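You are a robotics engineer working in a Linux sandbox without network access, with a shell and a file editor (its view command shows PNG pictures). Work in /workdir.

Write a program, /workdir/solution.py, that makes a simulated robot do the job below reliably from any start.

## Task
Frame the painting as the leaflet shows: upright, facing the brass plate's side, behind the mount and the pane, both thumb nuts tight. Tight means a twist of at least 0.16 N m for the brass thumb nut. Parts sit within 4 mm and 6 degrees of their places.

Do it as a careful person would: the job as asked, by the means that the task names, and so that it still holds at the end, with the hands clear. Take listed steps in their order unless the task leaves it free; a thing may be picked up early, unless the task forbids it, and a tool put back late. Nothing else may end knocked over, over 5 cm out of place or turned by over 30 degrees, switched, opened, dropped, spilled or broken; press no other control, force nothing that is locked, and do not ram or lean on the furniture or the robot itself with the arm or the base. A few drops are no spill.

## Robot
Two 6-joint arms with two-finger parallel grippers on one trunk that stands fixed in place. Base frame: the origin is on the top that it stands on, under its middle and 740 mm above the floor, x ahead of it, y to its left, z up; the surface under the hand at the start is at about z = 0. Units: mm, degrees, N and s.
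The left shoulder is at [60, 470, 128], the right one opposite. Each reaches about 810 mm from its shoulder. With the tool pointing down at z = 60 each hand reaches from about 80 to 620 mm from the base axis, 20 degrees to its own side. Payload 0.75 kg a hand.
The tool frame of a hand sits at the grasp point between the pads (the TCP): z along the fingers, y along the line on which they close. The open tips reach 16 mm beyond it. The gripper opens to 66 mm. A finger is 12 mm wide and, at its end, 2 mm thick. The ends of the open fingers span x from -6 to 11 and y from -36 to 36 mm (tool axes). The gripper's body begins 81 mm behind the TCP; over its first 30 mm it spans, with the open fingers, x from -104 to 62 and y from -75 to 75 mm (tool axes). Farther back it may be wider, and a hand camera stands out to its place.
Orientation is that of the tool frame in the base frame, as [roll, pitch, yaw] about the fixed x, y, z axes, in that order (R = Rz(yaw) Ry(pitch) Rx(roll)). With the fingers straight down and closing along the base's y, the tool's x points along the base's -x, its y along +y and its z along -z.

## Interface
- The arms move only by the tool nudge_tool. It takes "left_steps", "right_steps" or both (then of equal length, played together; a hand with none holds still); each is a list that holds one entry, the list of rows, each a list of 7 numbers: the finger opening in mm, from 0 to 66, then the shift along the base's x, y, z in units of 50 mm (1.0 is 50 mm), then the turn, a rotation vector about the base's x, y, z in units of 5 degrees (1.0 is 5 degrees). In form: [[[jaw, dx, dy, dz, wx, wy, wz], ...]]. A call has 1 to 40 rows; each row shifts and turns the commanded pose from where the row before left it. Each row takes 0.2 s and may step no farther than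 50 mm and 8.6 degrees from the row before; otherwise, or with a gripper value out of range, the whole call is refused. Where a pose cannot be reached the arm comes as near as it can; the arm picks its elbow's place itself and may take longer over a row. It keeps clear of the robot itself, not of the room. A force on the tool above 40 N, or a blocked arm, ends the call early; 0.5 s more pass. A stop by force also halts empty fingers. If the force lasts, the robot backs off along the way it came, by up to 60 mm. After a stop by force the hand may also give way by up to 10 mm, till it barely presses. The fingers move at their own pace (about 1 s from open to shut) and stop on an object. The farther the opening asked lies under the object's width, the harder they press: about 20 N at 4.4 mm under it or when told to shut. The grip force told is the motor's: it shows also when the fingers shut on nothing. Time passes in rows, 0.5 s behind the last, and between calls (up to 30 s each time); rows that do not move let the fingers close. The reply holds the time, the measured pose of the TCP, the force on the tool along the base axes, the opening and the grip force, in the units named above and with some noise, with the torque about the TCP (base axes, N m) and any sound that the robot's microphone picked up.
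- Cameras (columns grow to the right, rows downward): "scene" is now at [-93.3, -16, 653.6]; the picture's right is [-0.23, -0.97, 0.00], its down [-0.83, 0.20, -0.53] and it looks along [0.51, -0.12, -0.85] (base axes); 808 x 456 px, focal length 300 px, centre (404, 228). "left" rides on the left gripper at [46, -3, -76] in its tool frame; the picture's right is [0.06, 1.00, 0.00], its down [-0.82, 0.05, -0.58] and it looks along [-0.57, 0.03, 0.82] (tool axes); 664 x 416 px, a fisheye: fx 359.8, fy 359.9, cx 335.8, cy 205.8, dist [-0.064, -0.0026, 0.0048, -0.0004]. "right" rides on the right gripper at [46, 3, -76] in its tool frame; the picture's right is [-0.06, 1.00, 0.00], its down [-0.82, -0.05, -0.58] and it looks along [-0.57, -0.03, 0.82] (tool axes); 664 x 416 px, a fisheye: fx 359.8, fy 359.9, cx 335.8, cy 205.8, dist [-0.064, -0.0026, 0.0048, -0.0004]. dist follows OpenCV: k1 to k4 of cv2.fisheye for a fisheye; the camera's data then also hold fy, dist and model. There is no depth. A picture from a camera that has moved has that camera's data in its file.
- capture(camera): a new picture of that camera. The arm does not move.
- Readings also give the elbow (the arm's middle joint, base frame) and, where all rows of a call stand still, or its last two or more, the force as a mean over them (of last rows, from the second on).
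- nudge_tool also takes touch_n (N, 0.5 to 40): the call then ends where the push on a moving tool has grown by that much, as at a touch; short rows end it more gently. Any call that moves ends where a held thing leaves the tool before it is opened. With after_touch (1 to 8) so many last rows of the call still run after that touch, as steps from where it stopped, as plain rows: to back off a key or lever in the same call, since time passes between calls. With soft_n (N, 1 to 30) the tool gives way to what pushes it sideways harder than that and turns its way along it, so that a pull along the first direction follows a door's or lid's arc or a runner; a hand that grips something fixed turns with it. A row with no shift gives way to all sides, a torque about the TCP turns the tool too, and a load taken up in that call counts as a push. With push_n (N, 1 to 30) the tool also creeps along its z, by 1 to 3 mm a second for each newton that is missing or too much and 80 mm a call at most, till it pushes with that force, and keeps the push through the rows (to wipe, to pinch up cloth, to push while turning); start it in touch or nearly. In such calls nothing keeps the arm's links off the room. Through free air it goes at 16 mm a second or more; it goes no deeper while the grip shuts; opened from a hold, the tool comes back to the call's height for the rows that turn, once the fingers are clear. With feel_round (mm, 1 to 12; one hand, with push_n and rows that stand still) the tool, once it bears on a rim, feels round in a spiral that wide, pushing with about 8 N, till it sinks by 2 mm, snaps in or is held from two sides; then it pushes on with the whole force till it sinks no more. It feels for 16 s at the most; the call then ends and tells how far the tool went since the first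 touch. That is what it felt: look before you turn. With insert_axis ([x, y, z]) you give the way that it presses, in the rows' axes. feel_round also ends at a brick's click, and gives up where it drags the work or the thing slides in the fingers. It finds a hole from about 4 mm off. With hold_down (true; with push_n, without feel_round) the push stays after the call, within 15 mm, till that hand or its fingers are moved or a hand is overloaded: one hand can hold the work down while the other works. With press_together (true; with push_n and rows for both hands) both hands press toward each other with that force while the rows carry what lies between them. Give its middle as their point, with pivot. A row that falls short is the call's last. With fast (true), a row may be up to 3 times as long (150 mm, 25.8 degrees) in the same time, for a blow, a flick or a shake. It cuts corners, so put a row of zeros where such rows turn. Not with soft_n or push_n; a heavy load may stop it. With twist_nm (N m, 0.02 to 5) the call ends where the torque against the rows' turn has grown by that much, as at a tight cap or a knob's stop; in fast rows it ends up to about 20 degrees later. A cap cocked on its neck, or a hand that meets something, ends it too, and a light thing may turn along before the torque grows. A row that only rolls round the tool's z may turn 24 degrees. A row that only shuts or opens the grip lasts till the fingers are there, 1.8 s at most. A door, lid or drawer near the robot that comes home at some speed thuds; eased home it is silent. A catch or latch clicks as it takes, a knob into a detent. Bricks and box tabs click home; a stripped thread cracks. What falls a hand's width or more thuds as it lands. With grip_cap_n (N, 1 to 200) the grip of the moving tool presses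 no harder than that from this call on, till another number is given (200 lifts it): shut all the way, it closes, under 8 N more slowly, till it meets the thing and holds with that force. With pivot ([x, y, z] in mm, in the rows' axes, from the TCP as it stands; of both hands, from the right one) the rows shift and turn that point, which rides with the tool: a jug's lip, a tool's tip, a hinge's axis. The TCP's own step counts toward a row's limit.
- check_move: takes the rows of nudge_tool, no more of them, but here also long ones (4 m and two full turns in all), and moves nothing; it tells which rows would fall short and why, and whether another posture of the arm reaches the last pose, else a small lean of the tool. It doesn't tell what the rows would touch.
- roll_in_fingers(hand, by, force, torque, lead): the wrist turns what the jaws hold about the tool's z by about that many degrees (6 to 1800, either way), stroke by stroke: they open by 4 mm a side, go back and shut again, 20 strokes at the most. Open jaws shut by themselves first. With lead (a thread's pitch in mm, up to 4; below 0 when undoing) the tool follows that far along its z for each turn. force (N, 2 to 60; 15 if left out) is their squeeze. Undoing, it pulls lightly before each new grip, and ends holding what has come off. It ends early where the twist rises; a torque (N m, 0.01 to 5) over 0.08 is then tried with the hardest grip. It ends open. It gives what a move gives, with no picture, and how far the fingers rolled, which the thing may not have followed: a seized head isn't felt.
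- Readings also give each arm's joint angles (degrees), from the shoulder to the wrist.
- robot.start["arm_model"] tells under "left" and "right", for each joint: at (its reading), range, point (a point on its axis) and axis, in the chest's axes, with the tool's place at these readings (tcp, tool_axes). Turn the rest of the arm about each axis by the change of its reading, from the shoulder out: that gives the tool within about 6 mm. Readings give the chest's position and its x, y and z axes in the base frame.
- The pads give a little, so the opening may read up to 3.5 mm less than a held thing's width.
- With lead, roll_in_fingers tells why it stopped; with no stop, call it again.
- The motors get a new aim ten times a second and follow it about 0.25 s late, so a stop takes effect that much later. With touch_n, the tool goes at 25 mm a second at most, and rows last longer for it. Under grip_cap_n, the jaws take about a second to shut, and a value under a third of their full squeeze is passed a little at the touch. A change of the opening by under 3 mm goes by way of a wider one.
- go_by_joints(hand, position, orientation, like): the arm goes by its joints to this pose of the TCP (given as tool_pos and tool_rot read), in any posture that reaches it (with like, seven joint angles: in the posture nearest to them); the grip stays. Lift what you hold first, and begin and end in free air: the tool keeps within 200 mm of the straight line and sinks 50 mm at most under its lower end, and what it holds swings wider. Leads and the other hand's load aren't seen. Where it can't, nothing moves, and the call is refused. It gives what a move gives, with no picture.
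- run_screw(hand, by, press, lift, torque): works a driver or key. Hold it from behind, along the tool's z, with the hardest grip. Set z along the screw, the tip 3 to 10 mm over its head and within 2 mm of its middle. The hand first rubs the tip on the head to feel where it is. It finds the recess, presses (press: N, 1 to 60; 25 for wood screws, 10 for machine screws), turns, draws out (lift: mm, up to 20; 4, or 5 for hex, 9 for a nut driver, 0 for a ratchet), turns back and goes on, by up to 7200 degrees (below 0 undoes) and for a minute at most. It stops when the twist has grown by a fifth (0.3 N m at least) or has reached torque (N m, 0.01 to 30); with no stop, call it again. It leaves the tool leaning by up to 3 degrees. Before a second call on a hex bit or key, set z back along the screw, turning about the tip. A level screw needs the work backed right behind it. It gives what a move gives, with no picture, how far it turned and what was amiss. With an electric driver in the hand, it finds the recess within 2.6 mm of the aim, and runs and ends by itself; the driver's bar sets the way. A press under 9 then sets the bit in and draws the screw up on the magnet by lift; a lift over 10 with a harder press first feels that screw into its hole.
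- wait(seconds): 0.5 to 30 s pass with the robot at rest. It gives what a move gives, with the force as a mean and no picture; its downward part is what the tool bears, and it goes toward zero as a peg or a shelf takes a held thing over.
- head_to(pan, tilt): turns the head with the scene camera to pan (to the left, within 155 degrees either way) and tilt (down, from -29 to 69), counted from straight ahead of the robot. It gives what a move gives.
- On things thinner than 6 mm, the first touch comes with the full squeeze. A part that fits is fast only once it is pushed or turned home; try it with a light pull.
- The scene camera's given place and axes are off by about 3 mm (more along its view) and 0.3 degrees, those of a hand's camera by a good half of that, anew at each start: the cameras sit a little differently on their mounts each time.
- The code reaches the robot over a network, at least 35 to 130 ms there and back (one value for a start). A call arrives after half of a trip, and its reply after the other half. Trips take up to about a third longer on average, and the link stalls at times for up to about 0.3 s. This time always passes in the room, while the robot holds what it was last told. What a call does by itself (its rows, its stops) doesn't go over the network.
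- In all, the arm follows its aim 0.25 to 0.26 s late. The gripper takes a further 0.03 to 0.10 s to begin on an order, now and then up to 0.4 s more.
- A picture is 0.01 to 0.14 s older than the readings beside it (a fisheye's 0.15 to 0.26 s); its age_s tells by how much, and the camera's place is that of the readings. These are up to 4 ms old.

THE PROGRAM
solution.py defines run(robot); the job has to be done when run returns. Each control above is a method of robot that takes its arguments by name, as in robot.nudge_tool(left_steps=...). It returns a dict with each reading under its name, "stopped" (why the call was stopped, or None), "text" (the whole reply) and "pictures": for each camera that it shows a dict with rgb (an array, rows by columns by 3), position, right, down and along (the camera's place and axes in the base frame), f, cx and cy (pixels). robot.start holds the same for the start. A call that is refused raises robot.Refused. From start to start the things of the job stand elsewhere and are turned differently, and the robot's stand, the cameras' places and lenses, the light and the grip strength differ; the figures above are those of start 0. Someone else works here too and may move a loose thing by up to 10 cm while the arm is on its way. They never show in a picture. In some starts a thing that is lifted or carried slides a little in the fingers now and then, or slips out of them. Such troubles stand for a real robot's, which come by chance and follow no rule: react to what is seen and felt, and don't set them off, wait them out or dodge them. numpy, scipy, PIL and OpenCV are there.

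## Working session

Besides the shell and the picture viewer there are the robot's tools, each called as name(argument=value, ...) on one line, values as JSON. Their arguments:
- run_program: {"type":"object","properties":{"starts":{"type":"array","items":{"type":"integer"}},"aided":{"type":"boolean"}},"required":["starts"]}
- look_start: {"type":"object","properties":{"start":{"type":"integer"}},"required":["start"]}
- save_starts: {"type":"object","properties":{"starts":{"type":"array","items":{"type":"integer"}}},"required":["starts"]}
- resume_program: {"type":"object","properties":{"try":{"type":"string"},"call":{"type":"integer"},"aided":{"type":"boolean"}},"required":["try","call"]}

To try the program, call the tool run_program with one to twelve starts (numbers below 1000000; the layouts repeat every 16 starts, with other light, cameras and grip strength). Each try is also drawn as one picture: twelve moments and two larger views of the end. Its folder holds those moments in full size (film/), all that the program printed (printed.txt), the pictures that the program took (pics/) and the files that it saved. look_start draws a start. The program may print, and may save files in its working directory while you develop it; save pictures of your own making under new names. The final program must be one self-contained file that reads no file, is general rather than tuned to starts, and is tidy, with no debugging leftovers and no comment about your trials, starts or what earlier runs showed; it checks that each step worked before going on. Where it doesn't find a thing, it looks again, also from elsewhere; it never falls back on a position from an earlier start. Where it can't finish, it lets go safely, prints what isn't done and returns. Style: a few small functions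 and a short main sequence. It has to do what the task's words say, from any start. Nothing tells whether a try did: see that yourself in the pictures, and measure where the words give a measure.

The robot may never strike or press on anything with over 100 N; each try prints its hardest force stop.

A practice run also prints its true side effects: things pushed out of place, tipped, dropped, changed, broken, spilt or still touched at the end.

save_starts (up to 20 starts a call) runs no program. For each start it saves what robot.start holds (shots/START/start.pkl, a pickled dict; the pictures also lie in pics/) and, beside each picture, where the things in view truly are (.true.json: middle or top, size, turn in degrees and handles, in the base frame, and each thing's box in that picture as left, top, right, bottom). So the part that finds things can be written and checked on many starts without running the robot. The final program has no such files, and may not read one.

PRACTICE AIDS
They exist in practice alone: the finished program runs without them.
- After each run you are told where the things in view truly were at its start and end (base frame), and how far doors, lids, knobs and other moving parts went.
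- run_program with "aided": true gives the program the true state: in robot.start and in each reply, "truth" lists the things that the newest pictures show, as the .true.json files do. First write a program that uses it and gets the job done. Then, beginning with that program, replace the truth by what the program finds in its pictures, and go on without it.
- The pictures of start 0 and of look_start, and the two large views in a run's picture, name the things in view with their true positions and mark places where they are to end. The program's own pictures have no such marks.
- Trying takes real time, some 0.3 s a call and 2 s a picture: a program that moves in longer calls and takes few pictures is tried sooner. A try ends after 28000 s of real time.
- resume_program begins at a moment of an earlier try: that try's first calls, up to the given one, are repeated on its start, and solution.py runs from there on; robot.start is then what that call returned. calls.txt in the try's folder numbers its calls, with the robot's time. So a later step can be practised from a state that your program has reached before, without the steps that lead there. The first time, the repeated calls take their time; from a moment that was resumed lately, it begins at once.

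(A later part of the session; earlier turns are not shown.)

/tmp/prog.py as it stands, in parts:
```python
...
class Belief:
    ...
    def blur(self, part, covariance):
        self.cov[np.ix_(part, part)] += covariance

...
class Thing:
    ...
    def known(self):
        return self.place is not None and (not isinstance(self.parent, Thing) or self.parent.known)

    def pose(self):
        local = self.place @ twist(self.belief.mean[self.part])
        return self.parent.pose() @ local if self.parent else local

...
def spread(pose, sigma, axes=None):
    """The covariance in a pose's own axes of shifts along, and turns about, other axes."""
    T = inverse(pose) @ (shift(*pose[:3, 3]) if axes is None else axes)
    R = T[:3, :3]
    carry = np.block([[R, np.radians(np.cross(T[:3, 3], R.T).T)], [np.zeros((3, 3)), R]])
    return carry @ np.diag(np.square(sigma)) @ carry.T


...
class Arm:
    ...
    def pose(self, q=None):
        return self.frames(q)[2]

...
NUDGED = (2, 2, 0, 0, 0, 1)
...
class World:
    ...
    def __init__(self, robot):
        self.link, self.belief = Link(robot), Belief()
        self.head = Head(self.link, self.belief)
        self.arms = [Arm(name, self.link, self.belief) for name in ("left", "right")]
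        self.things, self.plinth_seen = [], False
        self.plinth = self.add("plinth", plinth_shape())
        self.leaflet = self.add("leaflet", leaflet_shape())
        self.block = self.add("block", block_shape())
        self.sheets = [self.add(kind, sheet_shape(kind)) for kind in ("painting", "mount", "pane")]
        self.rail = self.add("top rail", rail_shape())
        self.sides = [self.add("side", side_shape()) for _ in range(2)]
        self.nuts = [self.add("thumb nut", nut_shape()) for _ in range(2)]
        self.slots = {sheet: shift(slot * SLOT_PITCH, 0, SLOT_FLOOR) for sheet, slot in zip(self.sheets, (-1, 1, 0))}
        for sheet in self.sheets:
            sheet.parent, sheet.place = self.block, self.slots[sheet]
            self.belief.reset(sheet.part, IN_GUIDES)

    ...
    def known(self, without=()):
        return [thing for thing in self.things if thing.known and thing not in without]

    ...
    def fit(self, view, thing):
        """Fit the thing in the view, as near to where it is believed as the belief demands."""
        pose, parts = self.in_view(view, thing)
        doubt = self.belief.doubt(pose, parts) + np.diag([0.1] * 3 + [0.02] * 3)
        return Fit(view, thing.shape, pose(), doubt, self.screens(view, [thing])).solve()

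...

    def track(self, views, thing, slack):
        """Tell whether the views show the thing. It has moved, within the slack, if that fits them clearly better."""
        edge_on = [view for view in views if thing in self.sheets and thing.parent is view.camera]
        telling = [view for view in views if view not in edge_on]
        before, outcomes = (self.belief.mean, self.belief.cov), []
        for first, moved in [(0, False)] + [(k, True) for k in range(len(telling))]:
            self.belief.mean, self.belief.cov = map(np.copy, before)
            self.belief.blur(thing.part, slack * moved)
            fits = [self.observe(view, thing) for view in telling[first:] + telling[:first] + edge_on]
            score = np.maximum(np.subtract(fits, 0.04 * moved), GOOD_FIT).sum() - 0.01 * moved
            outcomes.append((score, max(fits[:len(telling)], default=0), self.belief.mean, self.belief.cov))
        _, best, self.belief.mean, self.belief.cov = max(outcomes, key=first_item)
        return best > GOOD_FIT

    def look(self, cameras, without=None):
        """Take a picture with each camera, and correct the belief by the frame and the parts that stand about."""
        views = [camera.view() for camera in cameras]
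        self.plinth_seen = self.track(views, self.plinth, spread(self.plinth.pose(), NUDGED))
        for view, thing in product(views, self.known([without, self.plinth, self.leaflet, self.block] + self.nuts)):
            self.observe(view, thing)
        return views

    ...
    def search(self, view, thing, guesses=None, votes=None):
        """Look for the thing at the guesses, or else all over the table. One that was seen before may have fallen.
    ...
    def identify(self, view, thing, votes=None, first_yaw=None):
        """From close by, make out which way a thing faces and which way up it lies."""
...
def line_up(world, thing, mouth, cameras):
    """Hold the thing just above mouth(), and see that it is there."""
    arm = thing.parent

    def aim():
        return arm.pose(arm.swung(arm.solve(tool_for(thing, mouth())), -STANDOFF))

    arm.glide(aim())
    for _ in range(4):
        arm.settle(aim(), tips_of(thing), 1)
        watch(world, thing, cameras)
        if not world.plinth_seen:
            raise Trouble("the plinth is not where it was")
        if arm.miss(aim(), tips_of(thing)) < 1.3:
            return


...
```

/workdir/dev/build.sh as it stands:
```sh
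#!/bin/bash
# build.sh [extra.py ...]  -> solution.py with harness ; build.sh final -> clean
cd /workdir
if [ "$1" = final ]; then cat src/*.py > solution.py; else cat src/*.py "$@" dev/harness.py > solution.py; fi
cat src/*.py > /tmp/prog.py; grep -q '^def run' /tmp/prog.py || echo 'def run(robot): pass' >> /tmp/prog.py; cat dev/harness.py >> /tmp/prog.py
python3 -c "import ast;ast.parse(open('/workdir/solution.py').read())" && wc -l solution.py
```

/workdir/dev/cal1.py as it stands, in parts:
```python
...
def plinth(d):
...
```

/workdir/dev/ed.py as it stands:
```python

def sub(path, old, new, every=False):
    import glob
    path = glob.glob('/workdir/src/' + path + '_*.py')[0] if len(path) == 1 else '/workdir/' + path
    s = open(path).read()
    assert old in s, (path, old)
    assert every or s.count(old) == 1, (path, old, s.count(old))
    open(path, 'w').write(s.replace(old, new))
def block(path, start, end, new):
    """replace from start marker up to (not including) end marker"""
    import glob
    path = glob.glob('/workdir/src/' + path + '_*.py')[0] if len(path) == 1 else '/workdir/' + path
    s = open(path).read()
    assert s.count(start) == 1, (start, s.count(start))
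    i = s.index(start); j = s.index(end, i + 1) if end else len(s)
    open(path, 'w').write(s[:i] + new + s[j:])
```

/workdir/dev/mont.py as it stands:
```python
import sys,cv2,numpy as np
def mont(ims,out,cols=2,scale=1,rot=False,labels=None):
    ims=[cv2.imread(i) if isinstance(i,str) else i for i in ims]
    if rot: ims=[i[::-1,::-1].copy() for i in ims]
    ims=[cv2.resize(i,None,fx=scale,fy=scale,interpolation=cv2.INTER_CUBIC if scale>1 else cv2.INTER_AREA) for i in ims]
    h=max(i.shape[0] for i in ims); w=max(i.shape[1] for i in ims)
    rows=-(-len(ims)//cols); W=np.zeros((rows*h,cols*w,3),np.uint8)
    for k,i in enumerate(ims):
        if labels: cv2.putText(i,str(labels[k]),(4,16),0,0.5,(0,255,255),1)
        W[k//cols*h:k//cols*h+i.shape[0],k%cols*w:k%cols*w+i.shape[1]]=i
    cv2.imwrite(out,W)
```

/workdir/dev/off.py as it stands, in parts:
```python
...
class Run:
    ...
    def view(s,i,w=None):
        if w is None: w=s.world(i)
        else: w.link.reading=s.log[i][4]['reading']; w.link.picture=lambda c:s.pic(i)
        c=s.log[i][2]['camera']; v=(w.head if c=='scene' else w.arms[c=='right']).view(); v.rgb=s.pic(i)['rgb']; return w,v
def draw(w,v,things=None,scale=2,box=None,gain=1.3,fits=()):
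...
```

View /workdir/runs/028_start225/film.png

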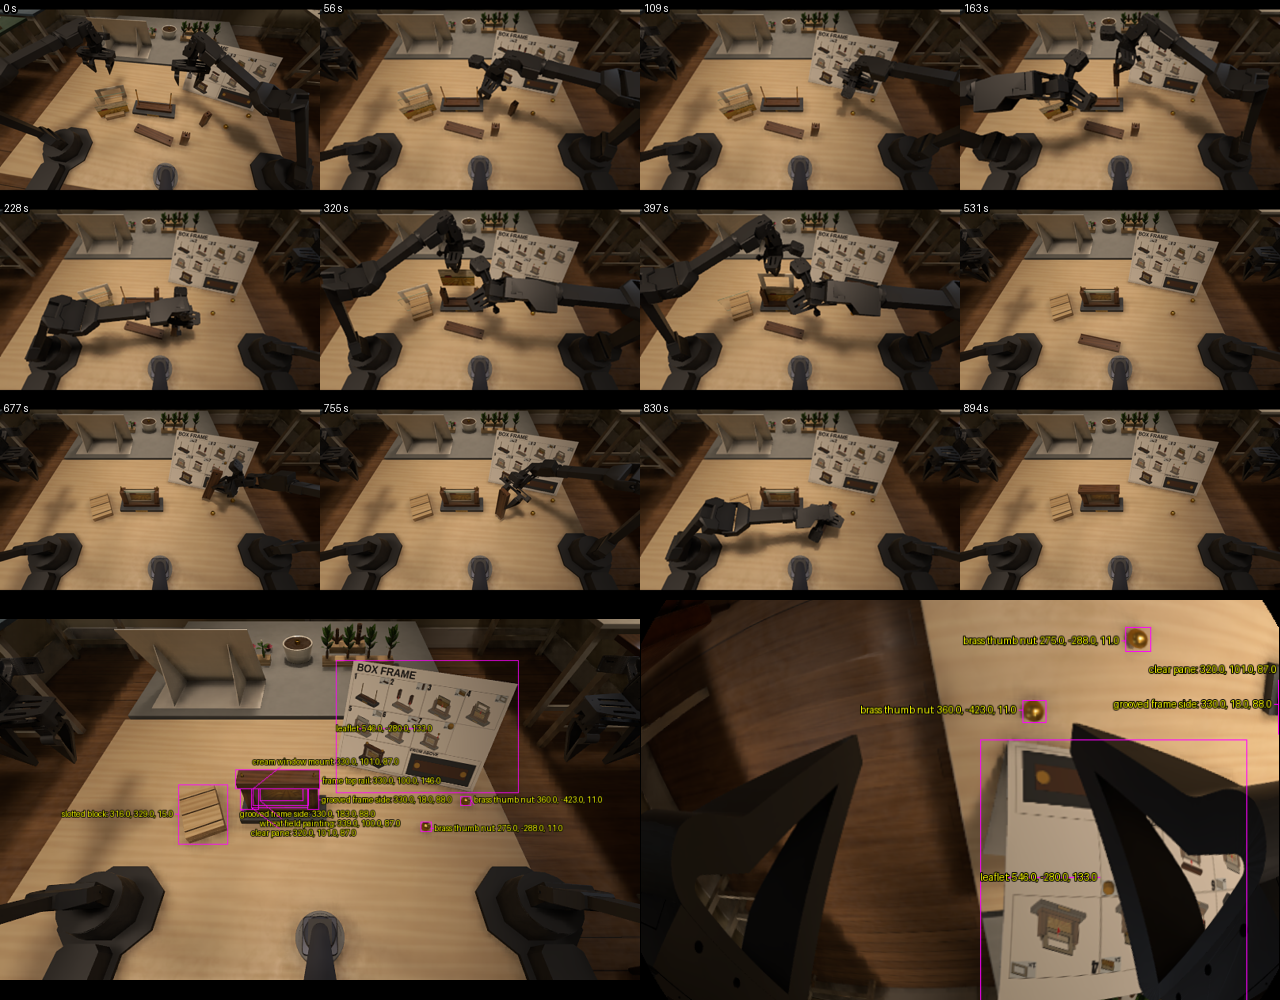

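```bash
cd /workdir/dev; cat > t_rail.py <<'E'
from off import *
R=Run('028_start225')
for i in (291,293,295,327,329,331,354,356,358,385,387,389):
    w,v=R.view(i); t=w.rail; V=Counter(); t0=time.time()
    w.identify(v,t,V)
    a=np.array([V[k] for k in range(96)]).reshape(4,24)
    print(i,a.max(1).round(2),'end 0/180',a[1,[0,12]].round(2),'%.1fs'%(time.time()-t0))
E
python3 t_rail.py; n=$(grep -n TROUBLE ../runs/027_start222/trace.txt | cut -d: -f1); sed -n "$((n-42)),$((n+16))p" ../runs/027_start222/trace.txt | grep -v "capture\|> holds\|go_by" | sed 's/lag \[[^]]*\]//; s/mid \[[^]]*\]//' | cut -c1-170
```

```text
438   move l 3 t 854.80 [132.6 58.5 20.3 | 180.0 0.1 118.0]  w 48.00 Tz -0.03 
439   move l 3 t 856.00 [132.5 58.7 19.2 | 180.0 0.1 118.0]  w 48.00 Tz -0.03 
440   move l 3 t 857.20 [132.3 58.9 18.9 | 180.0 0.1 118.0]  w 48.00 Tz -0.01 
441   move l 3 t 858.80 [132.5 59.7 18.4 | 179.9 0.0 117.7]  w 22.70 Tz 0.02 
442   move l 9 t 861.20 [132.3 58.2 53.6 | 179.9 0.1 117.8]  w 22.70 Tz -0.01 
444    = True plinth0[273.9 -0.1 0.9 | 0.0 0.0 -1.5]  TRUE [278.0, -1.0, 83.0] -91 0 Q l.69 h.80 l.66 h.81 h.85 l.65
444     fits h4:0.59 h6:0.87 h7:0.73
444    = True thumb nut9[130.8 60.9 34.4 | 0.2 -0.0 -92.3]  TRUE [136.0, 60.0, 46.0] 143 0 inhand [3.2 0.1 18.3 | -179.9 0.1 -150.0] Q l.57 h.00 l.57 h.00 h.00 l.57
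444 < pick None thumb nut9[130.8 60.9 34.4 | 0.2 -0.0 -92.3]
444 > insert  thumb nut9[130.8 60.9 34.4 | 0.2 -0.0 -92.3] left thumb nut 3
445   move l 25 t 867.80 [273.3 85.0 198.5 | -179.9 0.0 28.8]  w 22.70 Tz -0.06 
446   move r 32 t 875.00 [166.0 -43.1 285.8 | 179.7 35.9 -131.9]  w 66.00 Tz 0.02 
448    = True plinth0[273.9 -0.5 0.9 | 0.0 0.0 -1.4]  TRUE [278.0, -1.0, 83.0] -91 0 Q r.62 l.76 r.62 l.74 l.74 r.62
448     fits r6:0.79 r8:0.76 l6:0.64 l7:0.35 l8:0.51
448    = True thumb nut9[277.0 87.1 181.4 | 0.1 -0.2 178.8]  TRUE [281.0, 86.0, 192.0] 54 0 inhand [3.7 0.3 17.6 | -179.9 0.2 -150.0] Q r.68 l.66 r.76 l.67 l.72 r.71
448 > line_up  thumb nut9[277.0 87.1 181.4 | 0.1 -0.2 178.8]  (right left)
449   move l 4 t 877.50 [272.2 84.9 192.5 | 179.0 -0.3 28.6]  w 22.70 Tz -0.01 
451    = True plinth0[273.7 -0.3 0.9 | 0.0 0.0 -1.4]  TRUE [278.0, -1.0, 83.0] -91 0 Q r.64 l.74 r.66 l.74 l.74 r.64
451     fits r6:0.80 r8:0.78 l6:0.71 l7:0.21 l8:0.55
451    = True thumb nut9[276.3 86.2 174.8 | 0.8 0.4 178.5]  TRUE [280.0, 86.0, 185.0] 54 1 inhand [3.9 0.5 17.3 | -179.9 0.3 -150.0] Q r.54 l.60 r.63 l.62 l.65 r.51
451 < line_up None thumb nut9[276.3 86.2 174.8 | 0.8 0.4 178.5]
452   move l 13 t 881.80 [272.5 84.1 180.0 | -179.4 -0.3 28.4]  w 22.70 Tz 0.03 
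454    = True plinth0[273.7 -0.3 0.9 | 0.0 0.0 -1.4]  TRUE [278.0, -1.0, 83.0] -91 0 Q r.64 l.73 r.66 l.73 l.73 r.66
454     fits r6:0.79 r8:0.77 l6:0.54 l8:0.59
454    = True thumb nut9[275.9 85.6 162.3 | -0.5 -0.6 178.4]  TRUE [280.0, 85.0, 172.0] 55 0 inhand [3.7 0.5 17.4 | -179.8 0.5 -150.0] Q r.65 l.63 r.72 l.57 l.66 r.63
454 > tighten  left thumb nut9[275.9 85.6 162.3 | -0.5 -0.6 178.4] left thumb nut (right left)
455   move l 4 t 884.20 [272.5 83.8 180.1 | -179.2 -0.3 28.4]  w 22.70 Tz -0.03 
456   move l 3 t 885.80 [272.8 83.8 180.6 | -179.3 -0.4 28.4]  w 43.70 Tz -0.03 
457   move l 4 t 887.20 [277.9 84.8 192.5 | 179.5 -0.2 28.5]  w 43.70 Tz 0.01 
458   move l 13 t 890.40 [277.4 85.7 197.0 | -179.9 -0.5 -91.6]  w 43.70 Tz 0.07 
460    = False plinth0[273.7 -0.3 0.9 | 0.0 0.0 -1.4]  TRUE [278.0, -1.0, 83.0] -91 0 Q r.00 l.00 r.00 l.00 l.00 r.00
460     fits r6:0.83 r8:0.78 l6:0.50
460 TROUBLE the thumb nut is not seen on its rod
460 > fill  left thumb nut
460 > free_hands  left thumb nut
460 < free_hands None
461   move l 28 t 897.30 [259.6 488.1 301.9 | 180.0 -0.1 -175.1]  w 43.70 Tz -0.05 
462   move r 32 t 904.30 [262.7 -487.0 302.4 | 179.9 -0.6 174.9]  w 66.00 Tz 0.06 
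463 head_to {'pan': 0, 'tilt': 55} None 
464     fits h0:0.91 h1:0.84
464    = True leaflet1[400.7 -391.9 1.4 | -0.2 0.3 -0.5]  TRUE [498.0, -391.0, 133.0] -91 0 Q h.84 h.84
464    confirm True leaflet 0.81
464 > look_again  thumb nut9[275.8 86.3 162.3 | 0.0 0.0 -1.3] left thumb nut
465   move r 32 t 912.70 [165.7 -44.4 284.8 | -180.0 35.8 -131.5]  w 66.00 Tz 0.03 
467    = True plinth0[273.8 -0.2 0.9 | 0.0 0.0 -1.4]  TRUE [278.0, -1.0, 83.0] -91 0 Q r.73 h.89 r.74 h.91 h.91 r.74
467     fits r6:0.84 r8:0.81 h6:0.79 h8:0.60Traceback (most recent call last):
  File "/workdir/dev/t_rail.py", line 5, in <module>
    w.identify(v,t,V)
    ~~~~~~~~~~^^^^^^^
  File "/tmp/prog.py", line 1191, in identify
    return self.search(view, thing, guesses, votes)
           ~~~~~~~~~~~^^^^^^^^^^^^^^^^^^^^^^^^^^^^^
  File "/tmp/prog.py", line 1176, in search
    if fit.quality > 0.25 and score > 0.6 + oddness(thing, pose):
                                            ~~~~~~~^^^^^^^^^^^^^
  File "/tmp/prog.py", line 1216, in oddness
    return 0.1 + 0.002 * (norm(pose[:2, 3] - thing.last_foot) - norm(middle[:2] - thing.last_foot))
                               ~~~~~~~~~~~~^~~~~~~~~~~~~~~~~
TypeError: unsupported operand type(s) for -: 'float' and 'NoneType'
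```

```bash
cd /workdir/dev && sed -i 's/V=Counter();/V=Counter(); t.last_foot=t.pose()[:2,3];/' t_rail.py && python3 t_rail.py; python3 - <<'E'
from off import *
R=Run('027_start222'); ims=[]
for i in (453,459,460):
    w,v=R.view(i); f=w.fit(v,w.plinth); print(i,len(f.expected[0]),f.quality)
    if i>453: ims.append(draw(w,v,[w.plinth],1,None,1.5)[::-1,::-1].copy())
mont(ims,'../pics/a.png',2)
E
```

```text
291 [1.22 0.32 0.71 1.24] end 0/180 [0.29 0.24] 5.3s
293 [0.97 0.39 0.7  1.17] end 0/180 [0.23 0.27] 5.3s
295 [1.04 0.22 0.74 1.24] end 0/180 [0.1  0.12] 5.4s
327 [0.37 1.12 0.68 0.34] end 0/180 [1.12 0.93] 5.6s
329 [0.37 0.9  0.37 0.32] end 0/180 [0.9  0.79] 5.3s
331 [0.31 1.03 0.67 0.4 ] end 0/180 [1.03 0.86] 5.1s
354 [0.44 1.21 0.68 0.5 ] end 0/180 [1.21 1.08] 5.1s
356 [0.21 1.23 0.5  0.31] end 0/180 [1.23 0.98] 5.2s
358 [0.4  1.01 0.61 0.39] end 0/180 [1.01 0.82] 4.9s
385 [1.28 0.12 0.73 1.11] end 0/180 [0.09 0.09] 5.2s
387 [1.35 0.33 0.79 1.17] end 0/180 [0.24 0.24] 5.3s
389 [1.22 0.32 0.75 1.18] end 0/180 [0.26 0.3 ] 5.3s
453 8 0.6352526127824916
459 7 0.0
460 0 0.0
```

View /workdir/pics/a.png

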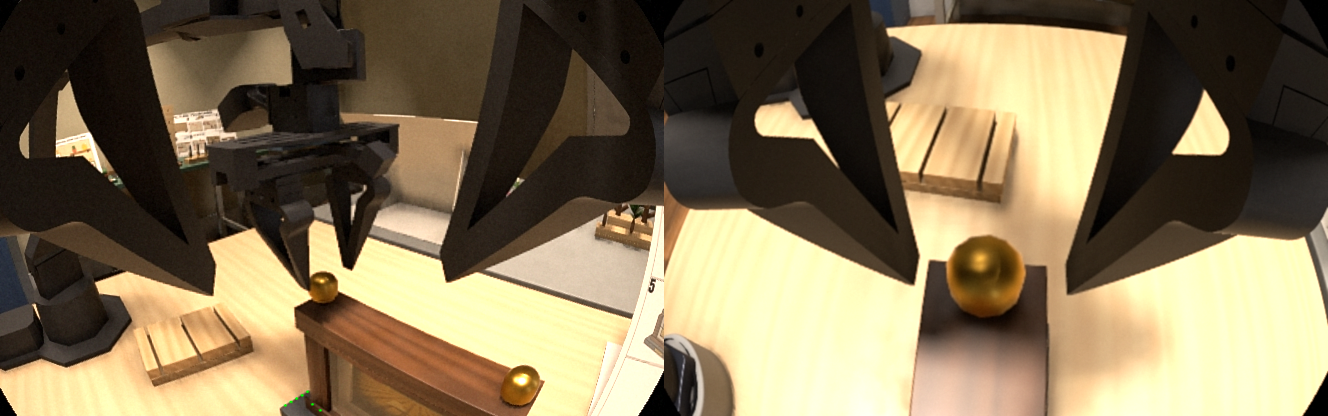

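```bash
cd /workdir/dev && python3 - <<'E'
from ed import *
sub('d','''    def track(self, views, thing, slack):
        """Tell whether the views show the thing. It has moved, within the slack, if that fits them clearly better."""
''','''    def track(self, views, thing, slack, carrier=None):
        """Tell whether the views show the thing.

        It has moved within the slack, or its carrier has, if that fits them clearly better.
        """
''')
sub('d','self.belief.blur(thing.part, slack * moved)','self.belief.blur((carrier or thing).part, slack * moved)')
sub('d','''        self.plinth_seen = self.track(views, self.plinth, spread(self.plinth.pose(), NUDGED))
        for view, thing in product(views, self.known([without, self.plinth, self.leaflet, self.block] + self.nuts)):
''','''        mark = self.rail if without in self.nuts and self.rail.parent is self.plinth else self.plinth
        self.frame_seen = self.track(views, mark, spread(self.plinth.pose(), NUDGED), self.plinth)
        for view, thing in product(views, self.known([without, mark, self.leaflet, self.block] + self.nuts)):
''')
sub('d','plinth_seen','frame_seen',every=True); sub('f','plinth_seen','frame_seen',every=True)
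sub('f','"the plinth is not where it was"','"the frame is not where it was"')
E
sed -i 's/plinth_seen/frame_seen/' t_*.py; cd .. && dev/build.sh; python3 dev/t_drift.py '027*' 2>&1 | cut -c1-260 | head -30; cat dev/t_drift.py | head -20
python3 - <<'E'
import glob,re,collections
# least plinth visibility while lining up, by part
for f in sorted(glob.glob('/workdir/runs/027*/trace.txt')):
    cur=None; d=collections.defaultdict(list); on=0
    for l in open(f):
        if '> line_up' in l: cur=re.search(r'line_up  ([a-z ]+)',l).group(1); on=1
        if '< line_up' in l: on=0
        if on and 'plinth0' in l and ' Q ' in l: d[cur].append(max(float(x[1:]) for x in l.split(' Q ')[1].split()))
    print(f[-13:-10],{k[-4:]:(len(v),min(v)) for k,v in d.items()})
E
```

```text
1974 solution.py
212 l 0,0,-0 0,0,0 -2,-1,-0 1,-2,0 -4,-3,-1 -4,-3,-1 -4,-3,-1 -4,-4,-1 | -4,-4,-1 | -4,-4,-0 | -4,-4,-0 z 155.7
212 l 0,0,-1 0,0,-1 0,0,-1 -2,1,0 -3,2,0 -3,2,0 -3,2,0 -3,3,0 | -3,3,0 | -3,3,0 | -3,3,0 z 155.3
213 l 0,0,0 0,-0,0 -0,-0,0 -1,-1,-0 -1,-1,-0 -2,-1,-0 -3,-2,-0 -3,-2,-0 | -2,-2,-0 | -2,-2,-0 | -2,-2,-0 z 155.6
213 l 0,0,-1 0,0,-1 -0,0,-1 -1,0,-1 -1,0,-0 -1,0,-0 -2,0,-0 -1,-0,-0 | -1,-0,-0 | -1,-0,-0 | -1,-0,-0 z 155.7
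214 r 0,0,0 -1,-0,-0 -2,-2,-0 2,-4,0 5,-7,2 7,-9,2 4,-10,1 0,-12,-0 -1,-13,-0 | -0,-12,-0 | -2,-13,-1 | -3,-14,-1 z 154.0
214 l 0,0,-1 0,-0,-1 -0,-0,-1 -0,-0,-1 -1,-0,-1 -1,-0,-1 -1,-0,-1 -1,-0,-1 | -1,-0,-1 | -1,-0,-1 | -1,-0,-1 z 155.8
215 l 0,0,0 -2,-0,-0 -2,-1,-0 -0,-2,0 0,-2,0 1,-2,0 -2,-3,-0 -2,-3,-0 | -2,-4,-0 | -2,-3,-0 | -2,-4,-0 z 155.8
215 l 0,0,-1 0,-0,-1 -0,-0,-1 -0,-0,-1 -0,-0,-1 -1,-0,-0 -3,0,0 -3,0,0 | -3,0,0 | -3,0,0 | -3,0,0 z 155.8
218 l 0,0,0 0,-1,0 1,-1,0 -0,-2,1 0,-3,1 -4,-4,-0 -5,-4,-0 -6,-4,-1 | -6,-4,-1 | -6,-4,-1 | -6,-4,-1 z 155.7
218 l 0,0,-1 0,0,-1 -0,0,-1 -0,0,-1 -1,0,-1 1,0,-1 1,0,-1 -0,1,-1 | 0,0,-1 | 0,0,-1 | 0,0,-1 z 155.5
221 r 0,0,0 -2,-1,-0 -2,-1,-0 -2,-3,-0 -2,-2,-0 -1,-2,-0 -2,-3,-0 -3,-4,-1 | -3,-4,-1 | -3,-4,-1 | -3,-4,-1 z 155.1
221 l 0,0,-1 1,-0,-1 1,-0,-1 2,0,-1 2,0,-1 3,0,-2 -0,1,-1 -3,2,-0 | -2,2,-0 | -2,2,-0 | -2,2,-0 z 155.5
222 r 0,0,-0 0,0,-0 0,-0,-0 0,-0,-0 0,0,-0 0,0,-0 -2,-0,-0 -4,-1,-1 | -4,-1,-1 | -4,-1,-1 | -4,-1,-1 z 154.3
222 l 0,0,-1 -0,0,-1 -2,1,-2 -3,2,-1 -3,2,-1 -2,3,-1 2,2,-1 1,3,-2 | 1,3,-2 | 1,3,-2 | 1,3,-2 z 155.9
225 l 0,0,-0 -2,-0,-0 -2,-1,-0 -1,-2,0 -2,-5,3 -2,-6,4 -3,-9,7 | -3,-9,7 -3,-9,7 -3,-10,8 | -3,-10,8 | -3,-10,8 | -4,-9,8 z 161.1
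225 l 0,0,8 | 0,-0,8 | 0,-0,8 | 0,-0,8 z 155.7
225 l 0,0,8 1,1,8 1,1,8 1,1,8 1,0,8 1,1,8 1,1,8 1,1,8 | 1,1,8 | 1,0,8 | 0,0,8 z 155.2
import sys,re,glob,numpy as np
for d in sorted(glob.glob('/workdir/runs/'+sys.argv[1])):
    on=False
    for l in open(d+'/trace.txt'):
        if '> tighten' in l: on=True; o=[]; h=None; arm=l.split()[3]
        m=re.search(r'= True plinth0\[(.*?)\]',l)
        if m: yaw=float(m[1].split()[-1])
        m=re.search(r'= True thumb nut\d+\[(.*?)\|',l)
        if on and m:
            p=np.array(m[1].split(),float); h=p if h is None else h; o.append('%.0f,%.0f,%.0f'%(*(p-h)[:2],yaw)); z=p[2]
        if on and 'torque' in l: o.append('|')
        if on and ('< insert' in l or '< fill' in l): on=False; print(d[-3:],arm[0],*o,'z',z)
212 {'side': (4, 0.82), 'ting': (2, 0.83), 'ount': (1, 0.85), 'pane': (1, 0.79), 'rail': (2, 0.75), ' nut': (2, 0.78)}
213 {'side': (4, 0.77), 'ting': (1, 0.85), 'ount': (1, 0.77), 'pane': (1, 0.76), 'rail': (4, 0.75), ' nut': (2, 0.74)}
214 {'side': (3, 0.74), 'ting': (1, 0.84), 'ount': (1, 0.78), 'pane': (1, 0.77), 'rail': (2, 0.78), ' nut': (2, 0.73)}
215 {'side': (2, 0.73), 'ting': (1, 0.72), 'ount': (1, 0.73), 'pane': (1, 0.78), 'rail': (1, 0.7), ' nut': (4, 0.73)}
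218 {'side': (3, 0.76), 'ting': (1, 0.82), 'ount': (1, 0.78), 'pane': (1, 0.81), 'rail': (2, 0.77), ' nut': (2, 0.76)}
221 {'side': (2, 0.8), 'ting': (1, 0.85), 'ount': (1, 0.77), 'pane': (1, 0.78), 'rail': (1, 0.81), ' nut': (2, 0.71)}
222 {'side': (2, 0.75), 'ting': (1, 0.81), 'ount': (1, 0.83), 'pane': (1, 0.85), 'rail': (1, 0.8), ' nut': (2, 0.73)}
225 {'side': (3, 0.77), 'ting': (1, 0.85), 'ount': (2, 0.84), 'pane': (1, 0.81), 'rail': (7, 0.76), ' nut': (3, 0.82)}
```

run_program(starts=[226,227,228,229,230,231,232,233,234,235,236,237], aided=true)

```text
start 226: the program ran to its end; ended at 1188 s after 625 calls; force stops 0; side effects: none; picture: runs/029_start226/film.png
truly, at the start (base frame, mm): grooved frame side middle [284.0, -225.0, 52.0], turned 1.0 degrees; grooved frame side middle [300.0, -342.0, 52.0], turned 12.0 degrees; wheat field painting middle [230.0, 229.0, 65.0], turned -53.0 degrees; cream window mount middle [318.0, 295.0, 65.0], turned -53.0 degrees; clear pane middle [274.0, 262.0, 65.0], turned -53.0 degrees; frame top rail middle [390.0, -292.0, 11.0], turned -76.0 degrees; brass thumb nut middle [182.0, -265.0, 11.0], turned -16.0 degrees; brass thumb nut middle [234.0, -396.0, 11.0], turned -86.0 degrees; slotted block middle [274.0, 262.0, 15.0], turned -53.0 degrees; slate plinth middle [330.0, -50.0, 83.0], turned -90.0 degrees; leaflet middle [603.0, -388.0, 133.0], turned -95.0 degrees
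truly, at the end (base frame, mm): grooved frame side middle [325.0, 34.0, 88.0], turned 92.0 degrees; grooved frame side middle [327.0, -133.0, 88.0], turned -91.0 degrees; wheat field painting middle [335.0, -51.0, 87.0], turned -89.0 degrees; cream window mount middle [326.0, -51.0, 87.0], turned -89.0 degrees; clear pane middle [317.0, -49.0, 87.0], turned -89.0 degrees; frame top rail middle [326.0, -49.0, 145.0], turned -89.0 degrees; brass thumb nut middle [327.0, -135.0, 166.0], turned -46.0 degrees; brass thumb nut middle [325.0, 37.0, 166.0], turned 117.0 degrees; slotted block middle [274.0, 262.0, 15.0], turned -53.0 degrees; leaflet middle [603.0, -388.0, 133.0], turned -95.0 degrees
The painting is framed.
calls 625 cpu 105 troubles 0

start 227: the program ran to its end; ended at 1309 s after 682 calls; force stops 0; side effects: none; picture: runs/029_start227/film.png
truly, at the start (base frame, mm): grooved frame side middle [203.0, -187.0, 52.0], turned 155.0 degrees; grooved frame side middle [126.0, -151.0, 52.0], turned 17.0 degrees; wheat field painting middle [167.0, 294.0, 65.0], turned -121.0 degrees; cream window mount middle [261.0, 237.0, 65.0], turned -121.0 degrees; clear pane middle [214.0, 265.0, 65.0], turned -121.0 degrees; frame top rail middle [346.0, -315.0, 11.0], turned 105.0 degrees; brass thumb nut middle [201.0, -321.0, 11.0], turned -80.0 degrees; brass thumb nut middle [191.0, -397.0, 11.0], turned 104.0 degrees; slate plinth middle [280.0, 0.0, 83.0], turned -90.0 degrees; leaflet middle [524.0, -235.0, 133.0], turned -89.0 degrees; slotted block middle [214.0, 265.0, 15.0], turned -121.0 degrees
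truly, at the end (base frame, mm): grooved frame side middle [279.0, -82.0, 88.0], turned -92.0 degrees; grooved frame side middle [280.0, 83.0, 88.0], turned 91.0 degrees; wheat field painting middle [289.0, 1.0, 87.0], turned -91.0 degrees; cream window mount middle [280.0, 1.0, 87.0], turned -90.0 degrees; clear pane middle [271.0, 0.0, 87.0], turned -91.0 degrees; frame top rail middle [279.0, 0.0, 145.0], turned -91.0 degrees; brass thumb nut middle [278.0, -86.0, 166.0], turned -64.0 degrees; brass thumb nut middle [280.0, 86.0, 166.0], turned -38.0 degrees; slotted block middle [214.0, 265.0, 15.0], turned -121.0 degrees; leaflet middle [524.0, -235.0, 133.0], turned -89.0 degrees
pane: the left arm does not reach
The painting is framed.
calls 682 cpu 124 troubles 1

start 228: the program ran to its end; ended at 1336 s after 677 calls; force stops 0; side effects: none; picture: runs/029_start228/film.png
truly, at the start (base frame, mm): grooved frame side middle [334.0, -135.0, 52.0], turned 27.0 degrees; grooved frame side middle [294.0, -72.0, 52.0], turned 1.0 degrees; wheat field painting middle [412.0, 351.0, 65.0], turned -97.0 degrees; cream window mount middle [521.0, 337.0, 65.0], turned -97.0 degrees; clear pane middle [466.0, 344.0, 65.0], turned -97.0 degrees; frame top rail middle [388.0, -320.0, 11.0], turned -57.0 degrees; brass thumb nut middle [387.0, -130.0, 11.0], turned -38.0 degrees; brass thumb nut middle [212.0, -339.0, 11.0], turned 173.0 degrees; slate plinth middle [330.0, 100.0, 83.0], turned -90.0 degrees; slotted block middle [466.0, 344.0, 15.0], turned -97.0 degrees; leaflet middle [589.0, -239.0, 133.0], turned -89.0 degrees
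truly, at the end (base frame, mm): grooved frame side middle [323.0, 181.0, 88.0], turned 93.0 degrees; grooved frame side middle [328.0, 17.0, 88.0], turned -90.0 degrees; wheat field painting middle [335.0, 100.0, 87.0], turned -88.0 degrees; cream window mount middle [326.0, 98.0, 87.0], turned -88.0 degrees; clear pane middle [317.0, 98.0, 87.0], turned -88.0 degrees; frame top rail middle [326.0, 98.0, 145.0], turned 91.0 degrees; brass thumb nut middle [328.0, 13.0, 166.0], turned 76.0 degrees; brass thumb nut middle [323.0, 185.0, 166.0], turned 119.0 degrees; slotted block middle [466.0, 344.0, 15.0], turned -97.0 degrees
The painting is framed.
calls 677 cpu 127 troubles 0

start 229: the program ran to its end; ended at 1200 s after 614 calls; force stops 0; side effects: none; picture: runs/029_start229/film.png
truly, at the start (base frame, mm): grooved frame side middle [196.0, -71.0, 52.0], turned -19.0 degrees; grooved frame side middle [118.0, -69.0, 52.0], turned 17.0 degrees; wheat field painting middle [209.0, 314.0, 65.0], turned -83.0 degrees; cream window mount middle [318.0, 326.0, 65.0], turned -83.0 degrees; clear pane middle [264.0, 320.0, 65.0], turned -83.0 degrees; frame top rail middle [394.0, -237.0, 11.0], turned 90.0 degrees; brass thumb nut middle [335.0, -177.0, 11.0], turned 82.0 degrees; brass thumb nut middle [331.0, -315.0, 11.0], turned 78.0 degrees; slate plinth middle [330.0, 100.0, 83.0], turned -90.0 degrees; slotted block middle [264.0, 320.0, 15.0], turned -83.0 degrees; leaflet middle [584.0, -268.0, 133.0], turned -78.0 degrees
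truly, at the end (base frame, mm): grooved frame side middle [324.0, 14.0, 88.0], turned -93.0 degrees; grooved frame side middle [329.0, 179.0, 88.0], turned 89.0 degrees; wheat field painting middle [336.0, 97.0, 87.0], turned -92.0 degrees; cream window mount middle [327.0, 98.0, 87.0], turned -92.0 degrees; clear pane middle [318.0, 98.0, 87.0], turned -92.0 degrees; frame top rail middle [327.0, 96.0, 145.0], turned 88.0 degrees; brass thumb nut middle [324.0, 11.0, 166.0], turned -49.0 degrees; brass thumb nut middle [329.0, 183.0, 166.0], turned 98.0 degrees; slotted block middle [264.0, 320.0, 15.0], turned -83.0 degrees; leaflet middle [584.0, -268.0, 133.0], turned -78.0 degrees
The painting is framed.
calls 614 cpu 119 troubles 0

start 230: the program ran to its end; ended at 1165 s after 600 calls; force stops 0; side effects: none; picture: runs/029_start230/film.png
truly, at the start (base frame, mm): grooved frame side middle [167.0, 50.0, 52.0], turned -55.0 degrees; grooved frame side middle [142.0, -76.0, 52.0], turned 122.0 degrees; wheat field painting middle [340.0, 364.0, 65.0], turned -93.0 degrees; cream window mount middle [450.0, 357.0, 65.0], turned -93.0 degrees; clear pane middle [395.0, 360.0, 65.0], turned -93.0 degrees; frame top rail middle [369.0, -136.0, 11.0], turned 80.0 degrees; brass thumb nut middle [325.0, -276.0, 11.0], turned 31.0 degrees; brass thumb nut middle [215.0, -340.0, 11.0], turned -113.0 degrees; slate plinth middle [280.0, 100.0, 83.0], turned -90.0 degrees; slotted block middle [395.0, 360.0, 15.0], turned -93.0 degrees; leaflet middle [566.0, -252.0, 133.0], turned -89.0 degrees
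truly, at the end (base frame, mm): grooved frame side middle [277.0, 1.0, 88.0], turned -90.0 degrees; grooved frame side middle [279.0, 166.0, 88.0], turned 90.0 degrees; wheat field painting middle [288.0, 85.0, 87.0], turned -91.0 degrees; cream window mount middle [278.0, 84.0, 87.0], turned -91.0 degrees; clear pane middle [269.0, 84.0, 87.0], turned -91.0 degrees; frame top rail middle [278.0, 84.0, 145.0], turned 89.0 degrees; brass thumb nut middle [277.0, -3.0, 166.0], turned 174.0 degrees; brass thumb nut middle [279.0, 169.0, 166.0], turned -76.0 degrees; slotted block middle [395.0, 360.0, 15.0], turned -93.0 degrees; leaflet middle [566.0, -252.0, 133.0], turned -89.0 degrees
The painting is framed.
calls 600 cpu 98 troubles 0

start 231: the program ran to its end; ended at 1238 s after 612 calls; force stops 0; side effects: none; picture: runs/029_start231/film.png
truly, at the start (base frame, mm): grooved frame side middle [163.0, 14.0, 52.0], turned 158.0 degrees; grooved frame side middle [223.0, -68.0, 52.0], turned 23.0 degrees; wheat field painting middle [320.0, 421.0, 65.0], turned -101.0 degrees; cream window mount middle [428.0, 400.0, 65.0], turned -101.0 degrees; clear pane middle [374.0, 410.0, 65.0], turned -101.0 degrees; frame top rail middle [345.0, -182.0, 11.0], turned 91.0 degrees; brass thumb nut middle [242.0, -122.0, 11.0], turned 2.0 degrees; brass thumb nut middle [350.0, -417.0, 11.0], turned 135.0 degrees; slate plinth middle [330.0, 100.0, 83.0], turned -90.0 degrees; leaflet middle [522.0, -128.0, 133.0], turned -87.0 degrees; slotted block middle [374.0, 410.0, 15.0], turned -101.0 degrees
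truly, at the end (base frame, mm): grooved frame side middle [328.0, 14.0, 88.0], turned -90.0 degrees; grooved frame side middle [328.0, 180.0, 88.0], turned 90.0 degrees; wheat field painting middle [337.0, 98.0, 87.0], turned -90.0 degrees; cream window mount middle [328.0, 98.0, 87.0], turned -90.0 degrees; clear pane middle [319.0, 96.0, 87.0], turned -90.0 degrees; frame top rail middle [328.0, 97.0, 145.0], turned -90.0 degrees; brass thumb nut middle [328.0, 11.0, 166.0], turned -28.0 degrees; brass thumb nut middle [328.0, 183.0, 166.0], turned 111.0 degrees; slotted block middle [374.0, 410.0, 15.0], turned -101.0 degrees
top rail: the top rail is not where it was
The painting is framed.
calls 612 cpu 132 troubles 1

start 232: the program ran to its end; ended at 1323 s after 739 calls; force stops 1, the hardest at 46 N; side effects: none; picture: runs/029_start232/film.png
truly, at the start (base frame, mm): grooved frame side middle [95.0, -146.0, 52.0], turned -94.0 degrees; grooved frame side middle [226.0, -182.0, 52.0], turned -17.0 degrees; wheat field painting middle [216.0, 282.0, 65.0], turned -125.0 degrees; cream window mount middle [306.0, 218.0, 65.0], turned -125.0 degrees; clear pane middle [261.0, 250.0, 65.0], turned -125.0 degrees; frame top rail middle [326.0, -267.0, 11.0], turned 80.0 degrees; brass thumb nut middle [151.0, -272.0, 11.0], turned -101.0 degrees; brass thumb nut middle [215.0, -471.0, 11.0], turned 107.0 degrees; slate plinth middle [280.0, 0.0, 83.0], turned -90.0 degrees; slotted block middle [261.0, 250.0, 15.0], turned -125.0 degrees; leaflet middle [518.0, -255.0, 133.0], turned -84.0 degrees
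truly, at the end (base frame, mm): grooved frame side middle [280.0, -82.0, 88.0], turned -90.0 degrees; grooved frame side middle [276.0, 83.0, 88.0], turned 93.0 degrees; wheat field painting middle [287.0, 0.0, 87.0], turned -89.0 degrees; cream window mount middle [278.0, 0.0, 87.0], turned -89.0 degrees; clear pane middle [269.0, 0.0, 87.0], turned -89.0 degrees; frame top rail middle [278.0, 0.0, 145.0], turned 91.0 degrees; brass thumb nut middle [280.0, -85.0, 166.0], turned -115.0 degrees; brass thumb nut middle [276.0, 87.0, 166.0], turned -78.0 degrees; slotted block middle [262.0, 249.0, 15.0], turned -126.0 degrees; leaflet middle [518.0, -255.0, 133.0], turned -84.0 degrees
painting: the painting does not enter
left thumb nut: the right arm was stopped in row 3 (right hand): the force on the tool passed its limit at 46 N (the readings are from after the stop); the commanded pose is now the measured one
The painting is framed.
calls 739 cpu 132 troubles 2

start 233: the program ran to its end; ended at 1229 s after 623 calls; force stops 0; side effects: none; picture: runs/029_start233/film.png
truly, at the start (base frame, mm): grooved frame side middle [236.0, -163.0, 52.0], turned 16.0 degrees; grooved frame side middle [195.0, -264.0, 52.0], turned -116.0 degrees; wheat field painting middle [115.0, 247.0, 65.0], turned -67.0 degrees; cream window mount middle [216.0, 290.0, 65.0], turned -67.0 degrees; clear pane middle [165.0, 268.0, 65.0], turned -67.0 degrees; frame top rail middle [103.0, -135.0, 11.0], turned -90.0 degrees; brass thumb nut middle [170.0, -368.0, 11.0], turned -32.0 degrees; brass thumb nut middle [298.0, -417.0, 11.0], turned 143.0 degrees; slate plinth middle [280.0, 0.0, 83.0], turned -90.0 degrees; leaflet middle [451.0, -372.0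, 133.0], turned -87.0 degrees; slotted block middle [165.0, 268.0, 15.0], turned -67.0 degrees
truly, at the end (base frame, mm): grooved frame side middle [283.0, 83.0, 88.0], turned 90.0 degrees; grooved frame side middle [279.0, -83.0, 88.0], turned -93.0 degrees; wheat field painting middle [290.0, 0.0, 87.0], turned -92.0 degrees; cream window mount middle [281.0, 0.0, 87.0], turned -92.0 degrees; clear pane middle [271.0, 0.0, 87.0], turned -92.0 degrees; frame top rail middle [281.0, 0.0, 145.0], turned -92.0 degrees; brass thumb nut middle [283.0, 86.0, 166.0], turned 74.0 degrees; brass thumb nut middle [279.0, -86.0, 166.0], turned 179.0 degrees; leaflet middle [451.0, -372.0, 133.0], turned -87.0 degrees; slotted block middle [165.0, 268.0, 15.0], turned -67.0 degrees
The painting is framed.
calls 623 cpu 109 troubles 0

start 234: the program ran to its end; ended at 1260 s after 651 calls; force stops 0; side effects: none; picture: runs/029_start234/film.png
truly, at the start (base frame, mm): grooved frame side middle [377.0, -119.0, 52.0], turned 112.0 degrees; grooved frame side middle [170.0, -140.0, 52.0], turned -90.0 degrees; wheat field painting middle [251.0, 419.0, 65.0], turned -125.0 degrees; cream window mount middle [341.0, 357.0, 65.0], turned -125.0 degrees; clear pane middle [296.0, 388.0, 65.0], turned -125.0 degrees; frame top rail middle [462.0, 37.0, 11.0], turned 85.0 degrees; brass thumb nut middle [370.0, -299.0, 11.0], turned -121.0 degrees; brass thumb nut middle [401.0, -222.0, 11.0], turned -29.0 degrees; slate plinth middle [330.0, 100.0, 83.0], turned -90.0 degrees; slotted block middle [296.0, 388.0, 15.0], turned -125.0 degrees; leaflet middle [611.0, -243.0, 133.0], turned -89.0 degrees
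truly, at the end (base frame, mm): grooved frame side middle [325.0, 181.0, 88.0], turned 90.0 degrees; grooved frame side middle [322.0, 16.0, 88.0], turned -92.0 degrees; wheat field painting middle [333.0, 98.0, 87.0], turned -91.0 degrees; cream window mount middle [323.0, 99.0, 87.0], turned -91.0 degrees; clear pane middle [314.0, 99.0, 87.0], turned -91.0 degrees; frame top rail middle [324.0, 99.0, 145.0], turned 89.0 degrees; brass thumb nut middle [325.0, 185.0, 166.0], turned -26.0 degrees; brass thumb nut middle [322.0, 13.0, 166.0], turned -172.0 degrees; slotted block middle [296.0, 388.0, 15.0], turned -125.0 degrees
The painting is framed.
calls 651 cpu 117 troubles 0

start 235: the program ran to its end; ended at 1226 s after 625 calls; force stops 0; side effects: none; picture: runs/029_start235/film.png
truly, at the start (base frame, mm): grooved frame side middle [340.0, -267.0, 52.0], turned 174.0 degrees; grooved frame side middle [295.0, -266.0, 52.0], turned 6.0 degrees; wheat field painting middle [312.0, 203.0, 65.0], turned -65.0 degrees; cream window mount middle [411.0, 251.0, 65.0], turned -65.0 degrees; clear pane middle [362.0, 227.0, 65.0], turned -65.0 degrees; frame top rail middle [109.0, -150.0, 11.0], turned -50.0 degrees; brass thumb nut middle [339.0, -359.0, 11.0], turned -83.0 degrees; brass thumb nut middle [201.0, -388.0, 11.0], turned 103.0 degrees; slotted block middle [362.0, 227.0, 15.0], turned -65.0 degrees; slate plinth middle [330.0, -50.0, 83.0], turned -90.0 degrees; leaflet middle [572.0, -319.0, 133.0], turned -81.0 degrees
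truly, at the end (base frame, mm): grooved frame side middle [328.0, -130.0, 88.0], turned -92.0 degrees; grooved frame side middle [331.0, 35.0, 88.0], turned 91.0 degrees; wheat field painting middle [339.0, -47.0, 87.0], turned -91.0 degrees; cream window mount middle [330.0, -47.0, 87.0], turned -91.0 degrees; clear pane middle [320.0, -47.0, 87.0], turned -91.0 degrees; frame top rail middle [330.0, -47.0, 145.0], turned -91.0 degrees; brass thumb nut middle [328.0, -134.0, 166.0], turned 64.0 degrees; brass thumb nut middle [331.0, 38.0, 166.0], turned -97.0 degrees; slotted block middle [362.0, 227.0, 15.0], turned -64.0 degrees; leaflet middle [572.0, -319.0, 133.0], turned -81.0 degrees
The painting is framed.
calls 625 cpu 108 troubles 0

start 236: the program ran to its end; ended at 1211 s after 620 calls; force stops 0; side effects: none; picture: runs/029_start236/film.png
truly, at the start (base frame, mm): grooved frame side middle [109.0, -153.0, 52.0], turned -22.0 degrees; grooved frame side middle [247.0, -226.0, 52.0], turned -16.0 degrees; wheat field painting middle [166.0, 230.0, 65.0], turned -53.0 degrees; cream window mount middle [254.0, 296.0, 65.0], turned -53.0 degrees; clear pane middle [210.0, 263.0, 65.0], turned -53.0 degrees; frame top rail middle [356.0, -351.0, 11.0], turned 57.0 degrees; brass thumb nut middle [157.0, -235.0, 11.0], turned -72.0 degrees; brass thumb nut middle [235.0, -374.0, 11.0], turned -9.0 degrees; slate plinth middle [280.0, 0.0, 83.0], turned -90.0 degrees; slotted block middle [210.0, 263.0, 15.0], turned -53.0 degrees; leaflet middle [559.0, -348.0, 133.0], turned -91.0 degrees
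truly, at the end (base frame, mm): grooved frame side middle [281.0, 80.0, 88.0], turned 91.0 degrees; grooved frame side middle [279.0, -85.0, 88.0], turned -92.0 degrees; wheat field painting middle [289.0, -2.0, 87.0], turned -91.0 degrees; cream window mount middle [280.0, -4.0, 87.0], turned -91.0 degrees; clear pane middle [270.0, -3.0, 87.0], turned -91.0 degrees; frame top rail middle [280.0, -2.0, 145.0], turned 89.0 degrees; brass thumb nut middle [279.0, -88.0, 166.0], turned -89.0 degrees; brass thumb nut middle [281.0, 84.0, 166.0], turned 21.0 degrees; slotted block middle [210.0, 263.0, 15.0], turned -53.0 degrees; leaflet middle [559.0, -348.0, 133.0], turned -91.0 degrees
left thumb nut: the thumb nut is not where it was
The painting is framed.
calls 620 cpu 112 troubles 1

start 237: the program ran to its end; ended at 1255 s after 667 calls; force stops 0; side effects: none; picture: runs/029_start237/film.png
truly, at the start (base frame, mm): grooved frame side middle [143.0, -132.0, 52.0], turned -167.0 degrees; grooved frame side middle [159.0, -237.0, 52.0], turned 113.0 degrees; wheat field painting middle [312.0, 360.0, 65.0], turned -119.0 degrees; cream window mount middle [408.0, 306.0, 65.0], turned -119.0 degrees; clear pane middle [360.0, 333.0, 65.0], turned -119.0 degrees; frame top rail middle [301.0, -187.0, 11.0], turned -79.0 degrees; brass thumb nut middle [284.0, -359.0, 11.0], turned -91.0 degrees; brass thumb nut middle [249.0, -503.0, 11.0], turned 119.0 degrees; slotted block middle [360.0, 333.0, 15.0], turned -119.0 degrees; slate plinth middle [230.0, 50.0, 83.0], turned -90.0 degrees; leaflet middle [510.0, -326.0, 133.0], turned -91.0 degrees; leaflet middle [796.0, 390.0, 133.0], turned 90.0 degrees
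truly, at the end (base frame, mm): grooved frame side middle [231.0, 127.0, 88.0], turned 88.0 degrees; grooved frame side middle [228.0, -38.0, 88.0], turned -90.0 degrees; wheat field painting middle [239.0, 45.0, 87.0], turned -91.0 degrees; cream window mount middle [229.0, 45.0, 87.0], turned -91.0 degrees; clear pane middle [219.0, 46.0, 87.0], turned -91.0 degrees; frame top rail middle [229.0, 44.0, 145.0], turned 89.0 degrees; brass thumb nut middle [228.0, -42.0, 166.0], turned -68.0 degrees; brass thumb nut middle [230.0, 130.0, 166.0], turned 39.0 degrees; slotted block middle [360.0, 333.0, 15.0], turned -119.0 degrees; leaflet middle [510.0, -326.0, 133.0], turned -91.0 degrees
The painting is framed.
calls 667 cpu 111 troubles 0
```

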